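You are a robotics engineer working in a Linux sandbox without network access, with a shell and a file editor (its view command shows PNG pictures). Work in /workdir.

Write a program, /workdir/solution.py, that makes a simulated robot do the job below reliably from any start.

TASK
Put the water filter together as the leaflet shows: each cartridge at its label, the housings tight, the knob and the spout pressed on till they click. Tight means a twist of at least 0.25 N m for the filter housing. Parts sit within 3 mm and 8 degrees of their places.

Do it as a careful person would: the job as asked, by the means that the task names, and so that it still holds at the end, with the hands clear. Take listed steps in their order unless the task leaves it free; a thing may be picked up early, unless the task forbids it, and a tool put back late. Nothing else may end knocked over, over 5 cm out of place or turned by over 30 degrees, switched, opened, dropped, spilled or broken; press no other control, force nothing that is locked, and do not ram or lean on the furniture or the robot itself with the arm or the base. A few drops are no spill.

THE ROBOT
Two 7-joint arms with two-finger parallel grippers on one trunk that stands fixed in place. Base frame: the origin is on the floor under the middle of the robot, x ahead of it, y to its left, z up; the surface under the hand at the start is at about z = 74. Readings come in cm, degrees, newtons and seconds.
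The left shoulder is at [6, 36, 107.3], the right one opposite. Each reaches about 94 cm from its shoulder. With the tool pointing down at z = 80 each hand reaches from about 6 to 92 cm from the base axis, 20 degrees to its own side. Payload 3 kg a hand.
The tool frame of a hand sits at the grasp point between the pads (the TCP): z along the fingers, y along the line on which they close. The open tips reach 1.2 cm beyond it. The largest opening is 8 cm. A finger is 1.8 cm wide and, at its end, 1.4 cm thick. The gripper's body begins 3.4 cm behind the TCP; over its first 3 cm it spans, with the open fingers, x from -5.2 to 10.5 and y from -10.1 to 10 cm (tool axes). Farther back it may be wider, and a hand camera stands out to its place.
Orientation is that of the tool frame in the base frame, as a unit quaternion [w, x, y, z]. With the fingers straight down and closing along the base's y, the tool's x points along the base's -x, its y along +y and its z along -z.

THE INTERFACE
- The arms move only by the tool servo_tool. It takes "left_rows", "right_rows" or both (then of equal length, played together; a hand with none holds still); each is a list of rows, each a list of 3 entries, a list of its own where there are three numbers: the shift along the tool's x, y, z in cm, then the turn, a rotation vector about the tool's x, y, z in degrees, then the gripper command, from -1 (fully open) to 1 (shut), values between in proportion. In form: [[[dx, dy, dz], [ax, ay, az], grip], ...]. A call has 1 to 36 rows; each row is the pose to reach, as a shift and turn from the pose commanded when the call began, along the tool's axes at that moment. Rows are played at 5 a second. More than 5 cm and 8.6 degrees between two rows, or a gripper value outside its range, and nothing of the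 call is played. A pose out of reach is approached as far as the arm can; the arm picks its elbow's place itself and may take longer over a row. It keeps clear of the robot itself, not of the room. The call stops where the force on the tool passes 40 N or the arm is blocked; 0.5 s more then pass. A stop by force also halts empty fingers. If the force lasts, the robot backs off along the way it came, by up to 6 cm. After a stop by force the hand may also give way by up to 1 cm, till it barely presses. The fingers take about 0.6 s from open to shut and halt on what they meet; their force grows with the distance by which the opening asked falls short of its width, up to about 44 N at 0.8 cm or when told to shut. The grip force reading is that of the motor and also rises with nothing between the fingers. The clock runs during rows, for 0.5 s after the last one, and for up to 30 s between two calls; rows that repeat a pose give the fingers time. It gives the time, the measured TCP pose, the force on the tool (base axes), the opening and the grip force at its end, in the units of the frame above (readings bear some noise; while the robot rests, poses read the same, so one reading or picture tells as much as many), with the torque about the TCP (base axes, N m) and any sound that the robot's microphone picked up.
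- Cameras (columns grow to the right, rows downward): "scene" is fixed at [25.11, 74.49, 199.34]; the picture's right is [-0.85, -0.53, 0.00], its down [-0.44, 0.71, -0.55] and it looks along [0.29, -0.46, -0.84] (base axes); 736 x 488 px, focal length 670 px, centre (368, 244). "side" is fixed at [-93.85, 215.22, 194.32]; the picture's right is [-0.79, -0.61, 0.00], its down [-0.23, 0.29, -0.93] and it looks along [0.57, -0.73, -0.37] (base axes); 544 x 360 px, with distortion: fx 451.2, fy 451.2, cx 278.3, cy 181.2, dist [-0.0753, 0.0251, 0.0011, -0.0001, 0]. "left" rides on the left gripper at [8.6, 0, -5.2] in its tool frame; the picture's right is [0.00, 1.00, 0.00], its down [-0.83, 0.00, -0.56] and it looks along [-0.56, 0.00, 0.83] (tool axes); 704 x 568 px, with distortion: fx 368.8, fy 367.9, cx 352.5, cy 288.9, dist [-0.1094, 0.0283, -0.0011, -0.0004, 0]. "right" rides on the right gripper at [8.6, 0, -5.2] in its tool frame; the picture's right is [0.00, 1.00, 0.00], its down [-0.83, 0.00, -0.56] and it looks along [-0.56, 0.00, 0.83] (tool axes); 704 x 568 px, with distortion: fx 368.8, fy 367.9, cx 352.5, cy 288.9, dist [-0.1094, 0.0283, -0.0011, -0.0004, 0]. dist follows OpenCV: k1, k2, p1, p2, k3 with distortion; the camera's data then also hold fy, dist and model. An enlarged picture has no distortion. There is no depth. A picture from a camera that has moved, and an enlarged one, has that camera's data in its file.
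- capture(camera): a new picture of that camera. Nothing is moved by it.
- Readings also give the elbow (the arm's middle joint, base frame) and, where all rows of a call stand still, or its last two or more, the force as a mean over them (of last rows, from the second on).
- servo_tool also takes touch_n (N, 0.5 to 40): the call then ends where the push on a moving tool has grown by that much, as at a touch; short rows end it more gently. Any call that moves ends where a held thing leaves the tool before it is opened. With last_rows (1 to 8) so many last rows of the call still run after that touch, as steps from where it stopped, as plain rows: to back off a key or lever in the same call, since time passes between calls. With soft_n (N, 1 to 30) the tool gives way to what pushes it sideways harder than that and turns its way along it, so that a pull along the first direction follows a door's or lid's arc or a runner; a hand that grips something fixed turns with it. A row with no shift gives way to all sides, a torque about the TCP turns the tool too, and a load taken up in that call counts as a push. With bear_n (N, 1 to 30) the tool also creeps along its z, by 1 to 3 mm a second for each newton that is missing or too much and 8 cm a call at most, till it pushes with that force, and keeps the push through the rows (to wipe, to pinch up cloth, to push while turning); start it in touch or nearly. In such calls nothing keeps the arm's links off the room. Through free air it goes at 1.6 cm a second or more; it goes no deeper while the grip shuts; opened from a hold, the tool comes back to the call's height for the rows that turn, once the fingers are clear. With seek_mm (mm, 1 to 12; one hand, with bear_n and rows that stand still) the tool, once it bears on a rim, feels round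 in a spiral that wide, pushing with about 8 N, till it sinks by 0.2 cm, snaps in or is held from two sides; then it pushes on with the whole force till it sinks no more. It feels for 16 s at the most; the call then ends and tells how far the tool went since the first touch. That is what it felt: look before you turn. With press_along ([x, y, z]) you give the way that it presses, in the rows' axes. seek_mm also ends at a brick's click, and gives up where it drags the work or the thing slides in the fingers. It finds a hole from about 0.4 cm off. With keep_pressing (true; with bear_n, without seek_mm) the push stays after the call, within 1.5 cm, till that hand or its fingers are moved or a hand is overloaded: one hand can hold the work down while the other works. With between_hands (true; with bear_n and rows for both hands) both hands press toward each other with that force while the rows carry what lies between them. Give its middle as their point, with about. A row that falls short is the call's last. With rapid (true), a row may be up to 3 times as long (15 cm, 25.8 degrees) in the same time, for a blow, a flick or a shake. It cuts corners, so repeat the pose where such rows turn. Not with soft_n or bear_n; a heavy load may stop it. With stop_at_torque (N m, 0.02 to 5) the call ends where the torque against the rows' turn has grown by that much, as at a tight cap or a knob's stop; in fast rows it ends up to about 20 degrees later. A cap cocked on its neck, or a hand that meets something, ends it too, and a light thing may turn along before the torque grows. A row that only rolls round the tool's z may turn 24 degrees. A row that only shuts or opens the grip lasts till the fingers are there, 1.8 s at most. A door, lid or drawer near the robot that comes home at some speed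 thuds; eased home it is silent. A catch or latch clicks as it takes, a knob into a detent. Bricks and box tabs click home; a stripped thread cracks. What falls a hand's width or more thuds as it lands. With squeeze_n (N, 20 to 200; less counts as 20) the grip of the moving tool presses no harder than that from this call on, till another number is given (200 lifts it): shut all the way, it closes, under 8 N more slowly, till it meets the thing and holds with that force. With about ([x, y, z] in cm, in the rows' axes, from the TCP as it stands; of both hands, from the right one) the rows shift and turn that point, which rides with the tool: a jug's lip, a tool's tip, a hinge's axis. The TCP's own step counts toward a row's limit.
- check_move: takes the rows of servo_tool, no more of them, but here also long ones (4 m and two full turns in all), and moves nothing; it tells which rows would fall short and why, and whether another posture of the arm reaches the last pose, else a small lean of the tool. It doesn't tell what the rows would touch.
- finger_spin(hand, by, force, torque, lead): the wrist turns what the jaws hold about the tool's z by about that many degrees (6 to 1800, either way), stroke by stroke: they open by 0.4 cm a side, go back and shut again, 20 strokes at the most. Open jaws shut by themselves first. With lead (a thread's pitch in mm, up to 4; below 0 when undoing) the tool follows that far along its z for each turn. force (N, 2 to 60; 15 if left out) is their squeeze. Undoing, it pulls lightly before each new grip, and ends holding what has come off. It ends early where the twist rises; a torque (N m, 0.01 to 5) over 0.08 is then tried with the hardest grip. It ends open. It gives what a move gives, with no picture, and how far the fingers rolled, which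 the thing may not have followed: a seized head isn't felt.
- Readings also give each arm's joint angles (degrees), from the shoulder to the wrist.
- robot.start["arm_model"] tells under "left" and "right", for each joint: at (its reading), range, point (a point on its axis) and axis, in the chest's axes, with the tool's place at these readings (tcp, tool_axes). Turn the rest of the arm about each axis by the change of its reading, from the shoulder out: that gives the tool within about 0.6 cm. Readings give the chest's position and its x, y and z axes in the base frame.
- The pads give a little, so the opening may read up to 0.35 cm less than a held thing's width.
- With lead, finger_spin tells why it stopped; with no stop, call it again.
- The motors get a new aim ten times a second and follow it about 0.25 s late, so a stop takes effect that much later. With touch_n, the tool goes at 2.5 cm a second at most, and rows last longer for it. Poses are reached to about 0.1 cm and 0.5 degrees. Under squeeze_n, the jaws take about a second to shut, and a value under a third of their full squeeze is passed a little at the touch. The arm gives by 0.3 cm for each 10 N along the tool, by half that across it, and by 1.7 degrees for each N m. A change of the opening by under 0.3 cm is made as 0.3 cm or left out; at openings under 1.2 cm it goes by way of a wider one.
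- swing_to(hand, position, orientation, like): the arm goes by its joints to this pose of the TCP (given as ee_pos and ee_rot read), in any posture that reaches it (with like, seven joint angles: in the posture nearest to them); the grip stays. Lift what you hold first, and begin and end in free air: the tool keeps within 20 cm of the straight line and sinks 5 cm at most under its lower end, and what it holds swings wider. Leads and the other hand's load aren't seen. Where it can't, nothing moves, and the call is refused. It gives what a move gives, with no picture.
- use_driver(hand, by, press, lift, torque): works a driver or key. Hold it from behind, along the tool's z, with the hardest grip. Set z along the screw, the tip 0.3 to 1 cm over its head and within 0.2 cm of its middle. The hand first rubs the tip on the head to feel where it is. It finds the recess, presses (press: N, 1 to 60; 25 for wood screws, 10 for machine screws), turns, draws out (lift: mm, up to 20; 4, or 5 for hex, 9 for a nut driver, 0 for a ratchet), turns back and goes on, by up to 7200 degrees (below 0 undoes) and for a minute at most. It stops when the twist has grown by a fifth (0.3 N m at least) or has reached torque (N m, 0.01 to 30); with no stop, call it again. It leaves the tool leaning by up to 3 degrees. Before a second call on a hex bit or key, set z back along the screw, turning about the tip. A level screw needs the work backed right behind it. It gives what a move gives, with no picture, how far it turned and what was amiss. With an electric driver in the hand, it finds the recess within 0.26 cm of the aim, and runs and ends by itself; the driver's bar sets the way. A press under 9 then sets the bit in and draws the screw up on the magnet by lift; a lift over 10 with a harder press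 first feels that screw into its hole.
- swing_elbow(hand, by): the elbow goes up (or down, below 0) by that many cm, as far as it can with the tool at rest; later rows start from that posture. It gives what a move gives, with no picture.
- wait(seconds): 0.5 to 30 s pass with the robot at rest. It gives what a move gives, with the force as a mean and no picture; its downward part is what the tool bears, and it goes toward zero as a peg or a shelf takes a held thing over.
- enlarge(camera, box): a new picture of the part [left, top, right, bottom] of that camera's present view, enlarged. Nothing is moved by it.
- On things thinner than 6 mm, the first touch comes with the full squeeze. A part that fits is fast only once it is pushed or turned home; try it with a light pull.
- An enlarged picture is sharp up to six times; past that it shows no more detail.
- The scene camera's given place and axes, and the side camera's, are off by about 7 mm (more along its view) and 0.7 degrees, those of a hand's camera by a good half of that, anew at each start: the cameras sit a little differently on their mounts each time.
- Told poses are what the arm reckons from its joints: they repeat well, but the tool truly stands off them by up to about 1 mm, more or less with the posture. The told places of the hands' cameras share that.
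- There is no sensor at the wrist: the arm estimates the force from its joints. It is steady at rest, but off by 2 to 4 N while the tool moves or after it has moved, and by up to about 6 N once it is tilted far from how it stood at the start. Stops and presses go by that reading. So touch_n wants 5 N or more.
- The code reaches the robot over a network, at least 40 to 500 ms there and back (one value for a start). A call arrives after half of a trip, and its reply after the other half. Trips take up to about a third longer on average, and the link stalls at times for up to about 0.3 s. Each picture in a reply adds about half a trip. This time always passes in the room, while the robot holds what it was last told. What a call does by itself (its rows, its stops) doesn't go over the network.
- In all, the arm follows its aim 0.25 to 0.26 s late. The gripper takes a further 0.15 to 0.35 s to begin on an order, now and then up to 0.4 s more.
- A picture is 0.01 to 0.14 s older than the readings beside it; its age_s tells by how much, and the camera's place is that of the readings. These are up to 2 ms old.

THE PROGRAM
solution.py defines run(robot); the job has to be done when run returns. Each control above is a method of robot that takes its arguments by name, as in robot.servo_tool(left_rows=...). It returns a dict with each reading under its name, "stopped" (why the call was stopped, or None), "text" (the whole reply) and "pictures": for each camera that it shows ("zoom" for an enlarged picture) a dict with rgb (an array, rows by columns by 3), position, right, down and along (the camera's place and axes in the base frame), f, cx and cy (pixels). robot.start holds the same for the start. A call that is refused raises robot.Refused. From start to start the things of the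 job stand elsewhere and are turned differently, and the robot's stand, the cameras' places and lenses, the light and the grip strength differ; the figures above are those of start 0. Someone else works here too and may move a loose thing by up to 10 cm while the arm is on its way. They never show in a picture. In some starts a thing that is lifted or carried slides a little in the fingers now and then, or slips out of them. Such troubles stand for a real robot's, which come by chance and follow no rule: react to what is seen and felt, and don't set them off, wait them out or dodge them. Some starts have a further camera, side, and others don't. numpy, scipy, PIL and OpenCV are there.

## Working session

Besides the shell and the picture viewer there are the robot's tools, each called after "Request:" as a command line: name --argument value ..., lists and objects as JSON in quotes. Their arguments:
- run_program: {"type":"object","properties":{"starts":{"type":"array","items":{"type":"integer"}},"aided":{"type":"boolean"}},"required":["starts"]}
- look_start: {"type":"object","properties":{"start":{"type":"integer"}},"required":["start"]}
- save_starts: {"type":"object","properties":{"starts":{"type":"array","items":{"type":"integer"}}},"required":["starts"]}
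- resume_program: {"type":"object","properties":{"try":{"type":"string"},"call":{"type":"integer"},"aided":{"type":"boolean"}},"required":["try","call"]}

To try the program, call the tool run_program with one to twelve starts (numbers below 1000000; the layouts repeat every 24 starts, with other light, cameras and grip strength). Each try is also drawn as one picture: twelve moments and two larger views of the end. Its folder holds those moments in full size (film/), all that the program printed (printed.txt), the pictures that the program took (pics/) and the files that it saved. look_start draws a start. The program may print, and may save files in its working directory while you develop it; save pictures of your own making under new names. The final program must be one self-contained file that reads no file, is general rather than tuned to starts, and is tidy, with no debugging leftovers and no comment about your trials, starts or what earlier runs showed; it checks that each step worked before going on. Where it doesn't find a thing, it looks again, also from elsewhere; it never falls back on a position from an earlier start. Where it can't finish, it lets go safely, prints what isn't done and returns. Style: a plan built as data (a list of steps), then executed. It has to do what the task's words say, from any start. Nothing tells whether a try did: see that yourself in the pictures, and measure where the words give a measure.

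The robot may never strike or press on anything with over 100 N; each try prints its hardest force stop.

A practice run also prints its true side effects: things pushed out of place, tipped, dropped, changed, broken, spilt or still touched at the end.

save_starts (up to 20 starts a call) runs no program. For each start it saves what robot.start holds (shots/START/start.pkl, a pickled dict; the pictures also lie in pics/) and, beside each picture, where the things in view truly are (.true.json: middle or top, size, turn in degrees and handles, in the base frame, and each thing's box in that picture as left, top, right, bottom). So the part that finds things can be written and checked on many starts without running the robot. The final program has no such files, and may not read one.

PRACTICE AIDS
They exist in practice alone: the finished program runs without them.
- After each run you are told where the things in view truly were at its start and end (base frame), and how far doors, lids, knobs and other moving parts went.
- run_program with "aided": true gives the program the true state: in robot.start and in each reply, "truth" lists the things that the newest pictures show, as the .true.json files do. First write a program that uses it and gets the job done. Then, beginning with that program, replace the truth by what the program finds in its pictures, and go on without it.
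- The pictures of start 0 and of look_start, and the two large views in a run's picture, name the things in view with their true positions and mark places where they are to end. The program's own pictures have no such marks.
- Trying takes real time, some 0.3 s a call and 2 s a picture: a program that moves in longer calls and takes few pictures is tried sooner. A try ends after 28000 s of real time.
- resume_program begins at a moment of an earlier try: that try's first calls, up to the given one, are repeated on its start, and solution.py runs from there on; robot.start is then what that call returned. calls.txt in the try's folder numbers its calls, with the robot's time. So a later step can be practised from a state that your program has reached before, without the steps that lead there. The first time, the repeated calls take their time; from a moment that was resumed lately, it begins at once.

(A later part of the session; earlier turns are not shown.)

```bash
cd /workdir && cat src/90_job.py dev/log.py exp/live.py
```

```text
# ------------------------------------------------------------------------------------- the job

SETBACKS = 8
MOVES = 12
UNSEEN = [block((30, -200, 0), (200, 200, 92)), block((76, -200, 0), (200, 200, 101)), block((-100, -200, 0), (200, -52, 300))]
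CLUTTER = block((30, -200, 0), (200, 200, 87))

# For the left hand, and mirrored for the right: a target from the base's middle, distance, twist and slant.
SURVEY = [((0, 30, -2), 48, 0, 20), ((2, 36, -2), 45, 45, 32), ((2, 20, -2), 45, -35, 30), ((11, 30, -2), 40, 0, 18),
          ((-18, 20, -2), 45, 0, 8)]
CALIBRATION = [((-2.5, 2, 0), *way) for way in ((36, 0, 20), (27, -50, 35), (28, 35, 35), (20, 0, 30), (22, -20, 12), (30, -85, 28))]


class Job:
    def __init__(self, robot):
        self.arms = [Arm(robot, name) for name in ("left", "right")]
        self.scene = Scene()
        self.cartridges = None
        self.lost = True
        self.done = []
        self.spout_clicked = False

    def make_room(self, arm, solids):
        for other in self.arms:
            if other is not arm:
                other.park(solids)

    def tour(self, arm, poses, solids, enough=None):
        """The views from those of these poses that the arm gets to."""
        self.make_room(arm, solids)
        views = []
        for pose in poses:
            if len(views) != enough:
                with suppress(Setback):
                    arm.travel(pose, solids)
                    if arm.opening < FULL_OPENING:
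                        arm.grip(FULL_OPENING)
                    views.append(arm.look())
        return views

    def unseen(self):
        """The room to keep out of while it is not known where things are."""
        return UNSEEN if self.cartridges is None else self.scene.solids() + UNSEEN[:1]

    def round_base(self, arm, ways):
        return [viewpoint(self.scene.base.p + np.multiply(target, (1, arm.side, 1)), distance, arm.side * twist, slant)
                for target, distance, twist, slant in ways]

    def survey(self):
        """Looks over the whole table with both hands and finds everything anew."""
        scene, views, solids = self.scene, [], self.unseen()
        for arm in self.arms:
            views += self.tour(arm, [viewpoint(np.array([68, 4 * arm.side, BASE_TOP]), 46, 0, 25)], solids)
            if self.cartridges is None:
                scene.spot_base(views)
            views += self.tour(arm, self.round_base(arm, SURVEY), solids)
        scene.find_fixtures(views)
        if self.cartridges is None:
            self.cartridges = scene.read_labels(self.calibrate(self.arms[1]) + self.calibrate(self.arms[0]))
            for view in views:
                view.update()
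        scene.find_base(views)
        scene.refit_fixtures(views)
        scene.find_parts(views)
        self.lost = False

    def calibrate(self, arm):
        """Finds how the hand's camera sits, from the base's labels seen from several sides."""
        scene = self.scene
        spout = Thing(SPOUT, scene.fixtures[SPOUT_BOARD].times(level(*HOLDER + SPOUT.half * Z)))
        views = self.tour(arm, self.round_base(arm, CALIBRATION), scene.solids() + spout.solids() + [CLUTTER])
        pose, share = fit_outline(scene.base, BASE.outline, views, (1, 1, 0.03, FIXED, FIXED, 3),
                                  (1.2, 1, 0.7, 0.5, 0.3, 0.2, 0.12, 0.1), calibrate=True)
        if len(views) < 4 or share < 0.6:
            raise Setback(f"the {arm.name} camera could not be calibrated")
        scene.fixtures[BASE] = Pose(np.append(pose.p[:2], BASE_TOP), pose.R)
        centre_camera(arm, views)
        return views

    def inspect(self, arm, thing, without):
        """Two close views of a part, from different sides."""
        poses = viewpoints(arm, thing.balls[::3, :3], self.scene.solids(), self.scene.solids(without), 4)
        return self.tour(arm, poses, self.scene.solids(), 2)

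    def kind_for(self, step):
        return step.kind or self.cartridges[np.argmin(length(np.array(NECKS) - step.seat))]

    def choose(self, steps, parts, near=None):
        """The best next move and what makes it: to a step's seat if that can be, else toward a better grip.

        The near arm is favoured.
        """
        def best(planner, kinds, *seat):
            moves = [move for arm, part in product(self.arms, parts) if part.shape in kinds for move in planner(self.scene, arm, part, *seat)]
            return min(moves, key=lambda move: move.cost - 2 * (move.arm is near), default=None)

        for (planner, make), step in product(((mending_moves, self.mend), (moves_to_seat, self.fit), (standing_moves, self.stand)), steps):
            if move := best(planner, [self.kind_for(step)], self.scene.base.times(level(*step.seat + step.rest * Z))):
                return move, partial(make, step)
        for planner, make in ((moves_to_table, self.set_down), (hopping_moves, self.hop), (rolling_moves, self.roll)):
            if move := best(planner, [self.kind_for(step) for step in steps]):
                return move, make
        raise Setback("no part for it can be taken")

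    def reach(self, move):
        """Goes over the part and sees that it is still there; gives the tool's pose at it."""
        arm, part = move.arm, move.part
        grip = part.pose.inverse().times(move.pick)
        arm.opening = move.opening
        arm.travel(move.pick.shifted(RISES[-1] * way_up(move.pick.R)), self.scene.solids())
        self.scene.confirm(part, arm.look())
        return part.pose.times(grip)

    def straddle(self, move):
        """Brings the open fingers down on either side of the part."""
        arm, kind = move.arm, move.part.shape
        pick = self.reach(move)
        if arm.line(pick.shifted(1.5 * way_up(pick.R)), step=0.5, touch_n=9) and arm.line(pick, step=0.4, touch_n=7):
            arm.settle(pick)
        elif length(arm.pose.p - pick.p) > 0.3:
            arm.shunned.append(pick)
            raise Setback(f"the fingers met something on their way to the {kind.name}")

    def take(self, move):
        """Goes to the part and grips it."""
        arm, part, kind = move.arm, move.part, move.part.shape
        planned = part.pose.p
        self.straddle(move)
        (take_low if kind is SEAL or kind is SPOUT and part.tilt > 60 else take_firmly)(arm, kind)
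        held = arm.pose.inverse().times(part.pose)
        held.p[1] = move.pick.local(planned)[1]
        arm.held, arm.source = Thing(kind, held), move._replace(pick=arm.pose)
        self.scene.loose.remove(part)

    def lift(self, arm):
        arm.line(arm.pose.shifted((4.5 if arm.held.shape is SPOUT else 2.5) * way_up(arm.pose.R)), step=0.5)
        check_hold(arm)

    def line_up(self, arm, put, step):
        """Brings the held part right over its seat, by pictures of both; gives the tool's pose at the seat."""
        scene = self.scene
        seat, hover = level(*step.seat + step.rest * Z), (step.entry - step.rest + 1.5) * Z
        goal = scene.base.times(aim(arm, put, seat))
        arm.travel(goal.shifted(hover), scene.solids(), step=2.5)
        for _ in range(4):
            view = arm.look()
            see_held(arm, view)
            scene.track_base([view if arm.held.shape.hole else view.without([arm.pose.place(arm.held.balls[:, :3])])], scene.solids())
            goal = scene.base.times(aim(arm, put, seat))
            off = length(goal.shifted(hover).p - arm.pose.p)
            arm.line(goal.shifted(hover), step=1)
            if off < 0.4:
                break
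        arm.settle(goal.shifted(hover))
        return goal

    def fit(self, step, move):
        """Takes the part, fits it and sees that it sits."""
        arm = move.arm
        put = self.scene.base.inverse().times(move.put)
        self.take(move)
        goal = self.scene.base.times(aim(arm, put, level(*step.seat + step.rest * Z)))
        if self.spout_clicked:
            swivel(arm, goal)
        elif length((goal.p - arm.pose.p)[:2]) < 0.4 and step.kind is not SPOUT:
            step.fit(arm, Pose(np.append(arm.pose.p[:2], goal.p[2]), arm.pose.R))
        else:
            self.lift(arm)
            step.fit(arm, self.line_up(arm, put, step))
        self.spout_clicked = step.kind is SPOUT
        if arm.held:
            let_go(arm, step.entry + 3)
        self.check(arm, step)

    def mend(self, step, move):
        """Gets a seal that lies on its neck to drop round it."""
        self.straddle(move)
        across = move.put.R[:, 1]
        work_down(move.arm, move.put, across * np.sign(across @ (move.pick.p - move.put.p + 3 * move.part.pose.R[:, 2])))
        self.scene.loose.remove(move.part)
        self.check(move.arm, step)

    def carry(self, move):
        """Takes the part and brings it over the place where the move ends; gives the tool's pose at that place."""
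        arm, target = move.arm, move.put.times(move.pick.inverse()).times(move.part.pose)
        self.take(move)
        self.lift(arm)
        arm.travel(move.put.shifted(3.5 * Z), self.scene.solids(), step=2.5)
        see_held(arm, arm.look())
        goal = aim(arm, move.put, target)
        arm.line(goal.shifted(3 * Z), step=1)
        return goal

    def set_down(self, move):
        """Sets the part on the table, to be taken anew."""
        arm, kind = move.arm, move.part.shape
        lower(arm, self.carry(move))
        self.scene.loose.append(Thing(kind, at_rest(kind, arm.pose.times(arm.held.pose))))
        let_go(arm, RISES[-1])

    def stand(self, step, move):
        """Stands the fallen spout loosely in its socket, to be taken anew from above."""
        arm = move.arm
        slip_in(arm, self.carry(move))
        self.scene.loose.append(Thing(SPOUT, arm.pose.times(arm.held.pose)))
        let_go(arm, 0)
        arm.line(arm.pose.shifted(-6 * arm.pose.R[:, 2]), step=1.2)

    def hop(self, move):
        """Lifts a seal off its peg and lays it on the table, where a finger can get inside it."""
        arm = move.arm
        self.straddle(move)
        take_lightly(arm)
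        over = arm.pose.shifted(RISES[1] * Z)
        across = [over, over.shifted((move.put.p - over.p) * (1, 1, 0)), move.put]
        if not arm.play(arm.along([arm.pose, over], 0.9, 6) + arm.along(across, 3, 6) + [move.put]):
            raise Setback("the hand was stopped on its way with the seal")
        arm.grip(move.opening)
        arm.line(arm.pose.shifted(RISES[-1] * Z))
        move.part.pose = at_rest(SEAL, level(*move.put.p))

    def roll(self, move):
        """Rolls a lying part a little way under the shut fingers."""
        arm, stroke = move.arm, move.put.p - move.pick.p
        pick = self.reach(move)
        arm.line(pick.shifted(1.5 * way_up(pick.R)), step=1)
        arm.line(pick.shifted(-0.5 * Z), step=0.3, touch_n=5)
        arm.line(arm.pose.shifted(stroke), step=0.25, bear_n=6, press_along=downward(arm))
        arm.line(arm.pose.shifted(4 * Z), step=0.5)
        move.part.pose = move.part.pose.shifted(stroke / 2)

    def check(self, arm, step):
        """Looks at the base and the fitted part. A housing, the knob and the collar have been felt to be home."""
        scene, kind = self.scene, self.kind_for(step)
        part = Thing(kind, level(*step.seat))
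        scene.fitted.append(part)
        self.done.append(step.name)
        views = self.inspect(arm, Thing(kind, scene.base.times(part.pose)), part)
        try:
            scene.track_base(scene.masked(views), scene.solids())
        except Setback:
            self.lost = True
        if kind not in (HOUSING, KNOB, COLLAR):
            try:
                (scene.check_spout if kind is SPOUT else scene.check_seat)(part, views)
            except Setback:
                del scene.fitted[-1], self.done[-1]
                raise

    def advance(self, steps):
        """Makes one move toward these steps."""
        if self.lost:
            self.survey()
        move, _ = self.choose(steps, self.scene.loose)
        self.scene.track(move.part, self.inspect(move.arm, move.part, move.part))
        try:
            move, make = self.choose(steps, [move.part], move.arm)
        except Setback:
            return
        self.make_room(move.arm, self.scene.solids())
        make(move)

    def put_back(self, arm):
        """Lowers the held part where it was taken, or right below the hand if there is no way there."""
        check_hold(arm)
        try:
            arm.travel(arm.source.pick.shifted(4.5 * Z), self.scene.solids(), step=2.5)
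        except Setback:
            check_hold(arm)
            lower(arm, arm.pose.shifted((TABLE - arm.pose.p[2]) * Z))
        else:
            (slip_in if arm.held.shape is SPOUT else lower)(arm, arm.source.pick)

    def recover(self):
        """Frees the hands and gets them clear of the table."""
        self.lost = True
        for arm in self.arms:
            if arm.held and not self.spout_clicked:
                with suppress(Setback):
                    self.put_back(arm)
            with suppress(Setback):
                if arm.held:
                    let_go(arm, RISES[-1])
                elif arm.pose.p[2] < 92:
                    arm.grip(min(arm.width + 1.2, FULL_OPENING))
                    arm.line(arm.pose.shifted(4 * way_up(arm.pose.R)), step=1.2)

    def carry_out(self, panel):
        """Does the steps of one panel of the leaflet, in any order; tells whether all are done."""
        setbacks = 0
        for _ in range(MOVES * len(panel)):
            steps = [step for step in panel if step.name not in self.done]
            if not steps or setbacks >= SETBACKS:
                break
            try:
                self.advance(steps)
            except (Setback, ValueError) as setback:
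                print(f"{steps[0].name}: {setback}")
                setbacks += 1
                self.recover()
        return all(step.name in self.done for step in panel)


def run(robot):
    job = Job(robot)
    for _, panel in groupby(PLAN, key=lambda step: step.panel):
        if not job.carry_out(list(panel)):
            print("Not done:", "; ".join(step.name for step in PLAN if step.name not in job.done))
            break
    for arm in job.arms:
        with suppress(Setback):
            arm.park(job.scene.solids() or UNSEEN)


# ===== development logging =====
import time as _time, pickle as _pickle, traceback as _tb, os as _os, builtins as _b
np.set_printoptions(precision=2, suppress=True, linewidth=200)
_LOG = open('log.txt', 'w'); _S = dict(clock=0, n=0, calls=0, truth={}, meta=[], job=None, quiet=0); _T0 = _time.time()
_NAMES = {'housing': 'filter housing', 'knob': 'flow knob', 'collar': 'spout collar', 'seal': 'housing seal', 'spout': 'swivel spout', 'base': 'filter base'}
def log(*a): _b.print('%5.0f c%-4d' % (_S['clock'], _S['calls']), *a, file=_LOG); _LOG.flush()
def print(*a): log('!!!', *a); _b.print(*a)
def _true(name, p):
    c = [t for t in _S['truth'].get(_NAMES.get(name, name), [])]
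    if not c: return ''
    t = min(c, key=lambda t: length(np.array(t['centre']) - p))
    return 'TRUE d %s tilt %s yaw %s' % (np.array(t['centre']) - p, t.get('tilt'), t.get('yaw'))
class _Robot:
    def __init__(s, r): s._r = r; s.start = r.start; s.Refused = r.Refused
    def __getattr__(s, name):
        def call(**k):
            r = getattr(s._r, name)(**k); _S['calls'] += 1; _S['clock'] = r.get('clock', _S['clock'])
            if r.get('truth'):
                T = {}
                for t in r['truth']: T.setdefault(t['name'], []).append(t)
                _S['truth'].update(T)
            if name != 'check_move' and 'left_joint angles' in r: _S['q'] = {h: np.round(r[h + '_joint angles']) for h in ('left', 'right')}
            if name == 'check_move' and 'fall short' in r['text']: log('     check_move', len(list(k.values())[0]), _S['q'][list(k)[0][:-5]], r['text'][:400])
            if name in ('swing_elbow', 'swing_to'): log('    ', name, k['hand'], np.round(r[k['hand'] + '_joint angles']), r['stopped'] or '')
            if name in ('servo_tool', 'finger_spin', 'wait'):
                opts = {a: (np.round(b, 2).tolist() if a == 'press_along' else b) for a, b in k.items() if not a.endswith('rows')}
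                h = k.get('hand') or ('left' if 'left_rows' in k else 'right' if 'right_rows' in k else _S.get('h', 'left')); _S['h'] = h
                extra = [l for l in r['text'].split('\n') if any(w in l for w in ('heard', 'since the', 'reach', 'rolled', 'short'))]
                if opts and name != 'wait' or r['stopped'] or extra or r[h + '_gripper_force'] > .25 and name == 'wait':
                    log('    ', name[:5], h[0], opts, np.array(r[h + '_ee_pos']), 'F', r[h + '_force'], 'w', r[h + '_gripper_width'], 'gf', r[h + '_gripper_force'], (r['stopped'] or '')[:90], *[e[:150] for e in extra])
            return r
        return call
def _wrap(owner, name, before=None, after=None):
    f = getattr(owner, name) if not isinstance(owner, dict) else owner[name]
    def g(*a, **k):
        if before: before(*a, **k)
        t = _time.process_time(); r = f(*a, **k)
        if after: after(r, _time.process_time() - t, *a, **k)
        return r
    g.plain = f
    if isinstance(owner, dict): owner[name] = g
    else: setattr(owner, name, g)
def _looked(v, t, arm):
    v.number = _S['calls']; j = _S['job']
    _S['meta'].append(dict(call=v.number, hand=arm.name, told=tuple(v.told), f=v.focal, middle=v.middle, pose=tuple(arm.pose), width=arm.width, mount=arm.mount.copy(), white=arm.white,
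        held=arm.held and (arm.held.shape.name, tuple(arm.held.pose)), truth=dict(_S['truth']), tag=_S.get('tag'),
        fixtures={k.name: tuple(p) for k, p in j.scene.fixtures.items()}, loose=[(p.shape.name, tuple(p.pose)) for p in j.scene.loose], fitted=[(p.shape.name, tuple(p.pose)) for p in j.scene.fitted]))
    _pickle.dump(_S['meta'], open('meta.pkl', 'wb'))
_wrap(Arm, 'look', after=_looked)
def _draw(tag, views, pose, outline):
    for v in views[:2]:
        im = np.clip((v.rgb - 5) * (200 / np.percentile(v.rgb, 98)), 0, 255).astype('u1'); im[v.open == 0] = im[v.open == 0] * .8
        for q in v.project(pose.place(outline(pose.local(v.pose.p))[0])):
            if abs(q).max() < 3000: cv2.circle(im, (int(q[0] * 16), int(q[1] * 16)), 18, (255, 0, 255), -1, cv2.LINE_AA, 4)
        cv2.putText(im, '%d %s' % (v.number, tag), (5, 25), 0, .8, (255, 255, 0), 2)
        cv2.imwrite('d%04d_%s.jpg' % (v.number, tag), im[:, :, ::-1])
def _fitted(r, t, pose, outline, views, spread, reaches, *a, **k):
    caller = next(f.name for f in _tb.extract_stack()[::-1] if f.name not in ('g', '<genexpr>', 'best_of', '_fitted'))
    if caller in ('refit', 'refit_fixtures', 'fitted') or caller == 'standing_spout' and r[1] < .25: return
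    name = next((s.name for s in [BASE, *STOCK] if s.outline is outline), '?'); R = k['hub'].R if 'hub' in k else np.eye(3)
    log('  fit', caller, name, [v.number for v in views[:3]], 'share %.2f' % r[1], 'moved', (r[0].p - pose.p) @ R, turn_vector(r[0].R @ pose.R.T) @ R, 'at', r[0].p, _true(name, r[0].place((0, -3.6, 0) if name == 'spout' else (0, 0, 0))),
        ('yaw %.1f' % bearing(r[0].R[:, 0])) if name in ('base', 'spout') else '')
    if len(views) < 3: _draw(caller + '_' + name.split()[0], views, r[0], outline)
_wrap(globals(), 'fit_outline', after=_fitted)
_see_held = see_held
def see_held(arm, view):
    was = arm.held.pose
    try: _see_held(arm, view)
    finally:
        kind, now = arm.held.shape, arm.pose.times(arm.held.pose)
        share = fit_outline.plain(now, kind.outline, [view], [FIXED] * 6, (0.1,))[1]
        log('  see_held', kind.name, [view.number], 'share %.2f' % share, 'moved', arm.held.pose.p - was.p, turn_vector(arm.held.pose.R @ was.R.T), _true(kind.name, now.place((0, -3.6, 0) if kind is SPOUT else (0, 0, 0))), 'est tilt %.1f yaw %.1f' % (angle_between(now.R[:, 2], Z), bearing(now.R[:, 0])))
        _draw('held_' + kind.name.split()[0], [view], now, kind.outline)
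_recover = Job.recover
def _recover_logged(job):
    import sys
    if sys.exc_info()[0] is not Setback: log(_tb.format_exc())
    _recover(job)
Job.recover = _recover_logged
def _parts(r, t, scene, views):
    log('parts (%.0f s cpu, total %.0f)' % (t, _time.process_time()))
    for p in scene.loose: log('    ', p.shape.name, p.pose.p, 'tilt %.0f' % p.tilt, _true(p.shape.name, p.pose.p))
_wrap(Scene, 'find_parts', after=_parts)
def _tracked(r, t, scene, p, views):
    log('  track', p.shape.name, p.pose.p, 'tilt %.0f' % p.tilt, _true(p.shape.name, p.pose.p), '%.1fs' % t); _draw('track', views, p.pose, p.shape.outline)
_wrap(Scene, 'track', after=_tracked)
def _chosen(r, t, *a):
    m, make = r; name = make.func.__name__ + ' ' + make.args[0].name[-1] if hasattr(make, 'func') else make.__name__
    f = lambda p: 'tw %d lean %d' % (m.arm.chain.twist(p), angle_between(p.R[:, 2], -Z))
    log('  move', name, m.arm.name, m.part.shape.name, m.part.pose.p, 'cost %.1f pick[%s] put[%s]' % (m.cost, f(m.pick), f(m.put)), m.put.p, '%.1fs' % t)
_wrap(Job, 'choose', after=_chosen)
_wrap(Job, 'carry_out', before=lambda j, s: (log('=====', s[0].name, 'real %.0f cpu %.0f' % (_time.time() - _T0, _time.process_time())), _S.update(tag=s[0].name)))
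_wrap(Job, '__init__', after=lambda r, t, j, robot: _S.update(job=j))
_wrap(Job, 'calibrate', after=lambda r, t, j, arm: log('mount', arm.name, arm.mount))
_travel = Arm.travel
def _travel_logged(arm, *a, **k):
    try: return _travel(arm, *a, **k)
    except Setback as e: log('  travel failed:', e); raise
Arm.travel = _travel_logged
_run = run
def run(robot):
    try: _run(_Robot(robot))
    except BaseException: log(_tb.format_exc()); raise
    finally: log('END real %.0f cpu %.0f' % (_time.time() - _T0, _time.process_time()))
import sys,glob,pickle; sys.path.insert(0,'/workdir')
from lib import *
from data import sheet
np.set_printoptions(precision=2,suppress=True,linewidth=190)
K={k.name:k for k in [HOUSING,KNOB,COLLAR,SEAL,BASE,ROOM,LEAFLET,SEAL_BOARD,SPOUT_BOARD,SPOUT]+CARTRIDGES}
NAMES={'housing':'filter housing','knob':'flow knob','collar':'spout collar','seal':'housing seal','spout':'swivel spout'}
class A: pass
class Run:
    def __init__(s,name):
        s.d=glob.glob('/workdir/runs/'+name)[0]; M=pickle.load(open(s.d+'/meta.pkl','rb'))
        F=sorted(glob.glob(s.d+'/pics/*_zoom.png'),key=lambda f:int(f.split('/')[-1].split('_')[0]))[-len(M):]
        for m,f in zip(M,F): m['file']=f
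        s.M={m['call']:m for m in M}; s.mount={m['hand']:m['mount'] for m in M}
    def view(s,c):
        m=s.M[c]; a=A(); a.name=m['hand']; a.mount=s.mount[a.name].copy(); a.white=m['white']; a.pose=Pose(*m['pose']); a.width=m['width']
        a.held=m['held'] and Thing(K[m['held'][0]],Pose(*m['held'][1]))
        p,R=m['told']; rgb=np.ascontiguousarray(cv2.imread(m['file'])[:,:,::-1])
        v=View(dict(right=R[:,0],down=R[:,1],along=R[:,2],position=p,f=m['f'],cx=m['middle'][0]+.5,cy=m['middle'][1]+.5,rgb=rgb),a); v.raw=rgb; v.meta=m; v.number=c; return v
    def scene(s,c):
        m=s.M[c]; sc=Scene(); sc.fixtures={K[n]:Pose(*p) for n,p in m['fixtures'].items()}
        sc.loose=[Thing(K[n],Pose(*p)) for n,p in m['loose']]; sc.fitted=[Thing(K[n],Pose(*p)) for n,p in m['fitted']]; return sc
def crop(v,items,R,n=600,c=None):
    c=items[0][1].p if c is None else c; q=v.project(c); r=R*v.focal/length(c-v.pose.p); k=r/(n/2); T=np.array([[k,0,q[0]-r],[0,k,q[1]-r]])
    im=cv2.warpAffine(v.raw,T,(n,n),flags=cv2.WARP_INVERSE_MAP|cv2.INTER_CUBIC); im=np.clip(im*(200/np.percentile(im,98)),0,255).astype('u1')
    for kind,pose in items:
        for p in (v.project(pose.place(kind.outline(pose.local(v.pose.p))[0]))-q+r)/k:
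            if abs(p).max()<5000: cv2.circle(im,(int(p[0]*16),int(p[1]*16)),22,(255,0,255),-1,cv2.LINE_AA,4)
    cv2.putText(im,str(v.number),(5,22),0,.7,(255,255,0),2)
    return im
```

```bash
cd /workdir && cat exp/t34.py && ls runs | tail -20 && grep -n "mount\|calibr" runs/030_start52/log.txt | head -20 && cat dev/t_spout.py && for s in 24 25 26 27 28 29 30 31 32 33 34 35; do grep -h "^.*mount" runs/028_start$s/log.txt; done
```

```text
from live import *
R=Run('030_start52'); C=sorted(R.M); print(C[:20]); ims=[]
cs=[c for c in C if 46<=c<=62]
for c in cs:
    v=R.view(c); v.arm.mount[:]=0; v.update(); ims.append(crop(v,[(BASE,level(66.6,-1.2,77.5,-85))],15,600))
print(R.scene(46).base.p,bearing(R.scene(46).base.R[:,0]),[R.M[c]['mount'] for c in C[::8]])
sheet(ims,'../v/a.png',3,600)
027_start35
028_start24
028_start25
028_start26
028_start27
028_start28
028_start29
028_start30
028_start31
028_start32
028_start33
028_start34
028_start35
029_start24
030_start48
030_start49
030_start52
030_start54
030_start56
030_start59
6:   99 c62     fit calibrate base [46, 49, 52] share 0.44 moved [-1.13 -0.27  0.03] [0.   0.   0.41] at [65.11 -1.59 77.53] TRUE d [ 1.49  0.39 -0.43] tilt 0 yaw -85.0 yaw -85.2
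7:   99 c62   !!! spout clicked into the socket: the right camera could not be calibrated
11:  203 c125    fit calibrate base [109, 112, 115] share 0.50 moved [ 1.93 -0.53 -0.01] [-0.   -0.   -0.07] at [68.2  -1.87 77.49] TRUE d [-1.6   0.67 -0.39] tilt 0 yaw -85.0 yaw -85.5
12:  203 c125  !!! spout clicked into the socket: the right camera could not be calibrated
15:  304 c186    fit calibrate base [170, 173, 176] share 0.46 moved [-0.01  0.07 -0.02] [-0.   -0.   -0.06] at [66.23 -1.25 77.48] TRUE d [ 0.37  0.05 -0.38] tilt 0 yaw -85.0 yaw -85.5
16:  304 c186  !!! spout clicked into the socket: the right camera could not be calibrated
19:  405 c247    fit calibrate base [231, 234, 237] share 0.47 moved [-0.34  1.34 -0.01] [ 0.   -0.   -0.15] at [65.94 -0.   77.49] TRUE d [ 0.66 -1.2  -0.39] tilt 0 yaw -85.0 yaw -85.5
20:  405 c247  !!! spout clicked into the socket: the right camera could not be calibrated
# spout only, with injected faults
_key = lambda robot: int(abs(robot.start['right_ee_pos'][0]) * 1000) + int(robot.start['pictures']['scene']['rgb'][:8].sum())
def _run(robot):
    rng = np.random.default_rng(_key(robot)); mode = rng.choice(['drop', 'drop', 'drop', 'yaw', 'off']); todo = [mode] + (['yaw'] if mode == 'off' else ['off'] if mode == 'yaw' else [])
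    line_up = Job.line_up
    def faulty(job, arm, put, step):
        if 'drop' in todo:
            todo.remove('drop')
            goal = job.scene.base.times(aim(arm, put, level(*step.seat + 3.7 * Z)))
            poses = arm.along([arm.pose] + arm.route(arm.pose, goal, job.scene.solids()), 2.5, 7.5)
            arm.play(poses[:rng.integers(3, len(poses))])
            o = arm.opening; arm.grip(arm.width + .6); arm.pause(1); arm.grip(o); log('######## DROP', job.scene.base.local(arm.pose.p))
        goal = line_up(job, arm, put, step)
        if 'yaw' in todo:
            todo.remove('yaw'); s = goal.times(arm.held.pose)
            goal = s.nudged(np.r_[0, 0, 0, 0, 0, 11.]).times(arm.held.pose.inverse()); log('######## YAW')
        if 'off' in todo:
            todo.remove('off'); goal = goal.shifted(.6 * heading(rng.uniform(0, 360))); log('######## OFF')
        arm.line(goal.shifted(3.6 * Z))
        return goal
    Job.line_up = faulty
    job = Job(robot); log('MODE', todo); log('RESULT', job.carry_out(PLAN[11:]))
    t = _S['truth']['swivel spout'][0]; log('FINAL', job.scene.base.local(np.array(t['centre'])), t['yaw'], _S['truth']['filter base'][0]['yaw'])
    for arm in job.arms: arm.park(job.scene.solids())
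SETBACKS = 4
   64 c56   mount right [-0.12  0.4  -0.57  0.65 -0.03  0.04]
   86 c76   mount left [ 0.08  0.05 -0.25 -0.1  -0.17  0.09]
   60 c50   mount right [ 0.03 -0.14  0.03 -0.12  0.03  0.13]
   83 c68   mount left [ 0.09 -0.02  0.65  0.24  0.15 -0.04]
   63 c54   mount right [-0.17 -0.22 -0.93  0.17  0.02 -0.22]
   85 c72   mount left [-0.18  0.11  0.54 -0.16 -0.15  0.05]
   66 c59   mount right [-0.26  0.22 -0.2  -0.01 -0.04 -0.16]
   90 c81   mount left [ 0.59 -0.16  0.2   0.28 -0.17 -0.39]
   75 c59   mount right [-0.08  0.29 -0.17 -0.1  -0.09 -0.15]
  101 c80   mount left [-0.13 -0.02 -0.24  0.24  0.17 -0.16]
   75 c54   mount right [-0.14  0.02 -0.7   0.24 -0.2  -0.13]
  102 c73   mount left [ 0.16  0.03 -0.14 -0.21  0.13  0.1 ]
   77 c59   mount right [-0.31  0.19  0.42 -0.06  0.13  0.3 ]
  104 c80   mount left [-0.26  0.28 -0.67 -0.07 -0.01  0.22]
   80 c59   mount right [ 0.32  0.24  0.04  0.28 -0.26  0.05]
  108 c80   mount left [ 0.29  0.23  0.53 -0.1  -0.45  0.13]
   74 c60   mount right [ 0.11  0.16 -0.28  0.02  0.44  0.05]
   97 c80   mount left [ 0.39  0.07 -0.03  0.29 -0.11  0.04]
   71 c53   mount right [ 0.11 -0.11 -0.46  0.44 -0.34 -0.  ]
   98 c72   mount left [-0.2  -0.12  0.25  0.05 -0.24  0.11]
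   66 c56   mount right [ 0.01 -0.11 -0.11  0.11  0.05  0.12]
   89 c75   mount left [0.14 0.07 0.15 0.18 0.35 0.02]
   74 c59   mount right [-0.01 -0.39  0.68 -0.13 -0.33 -0.19]
  100 c80   mount left [ 0.02  0.25  0.12  0.07 -0.13  0.09]
```

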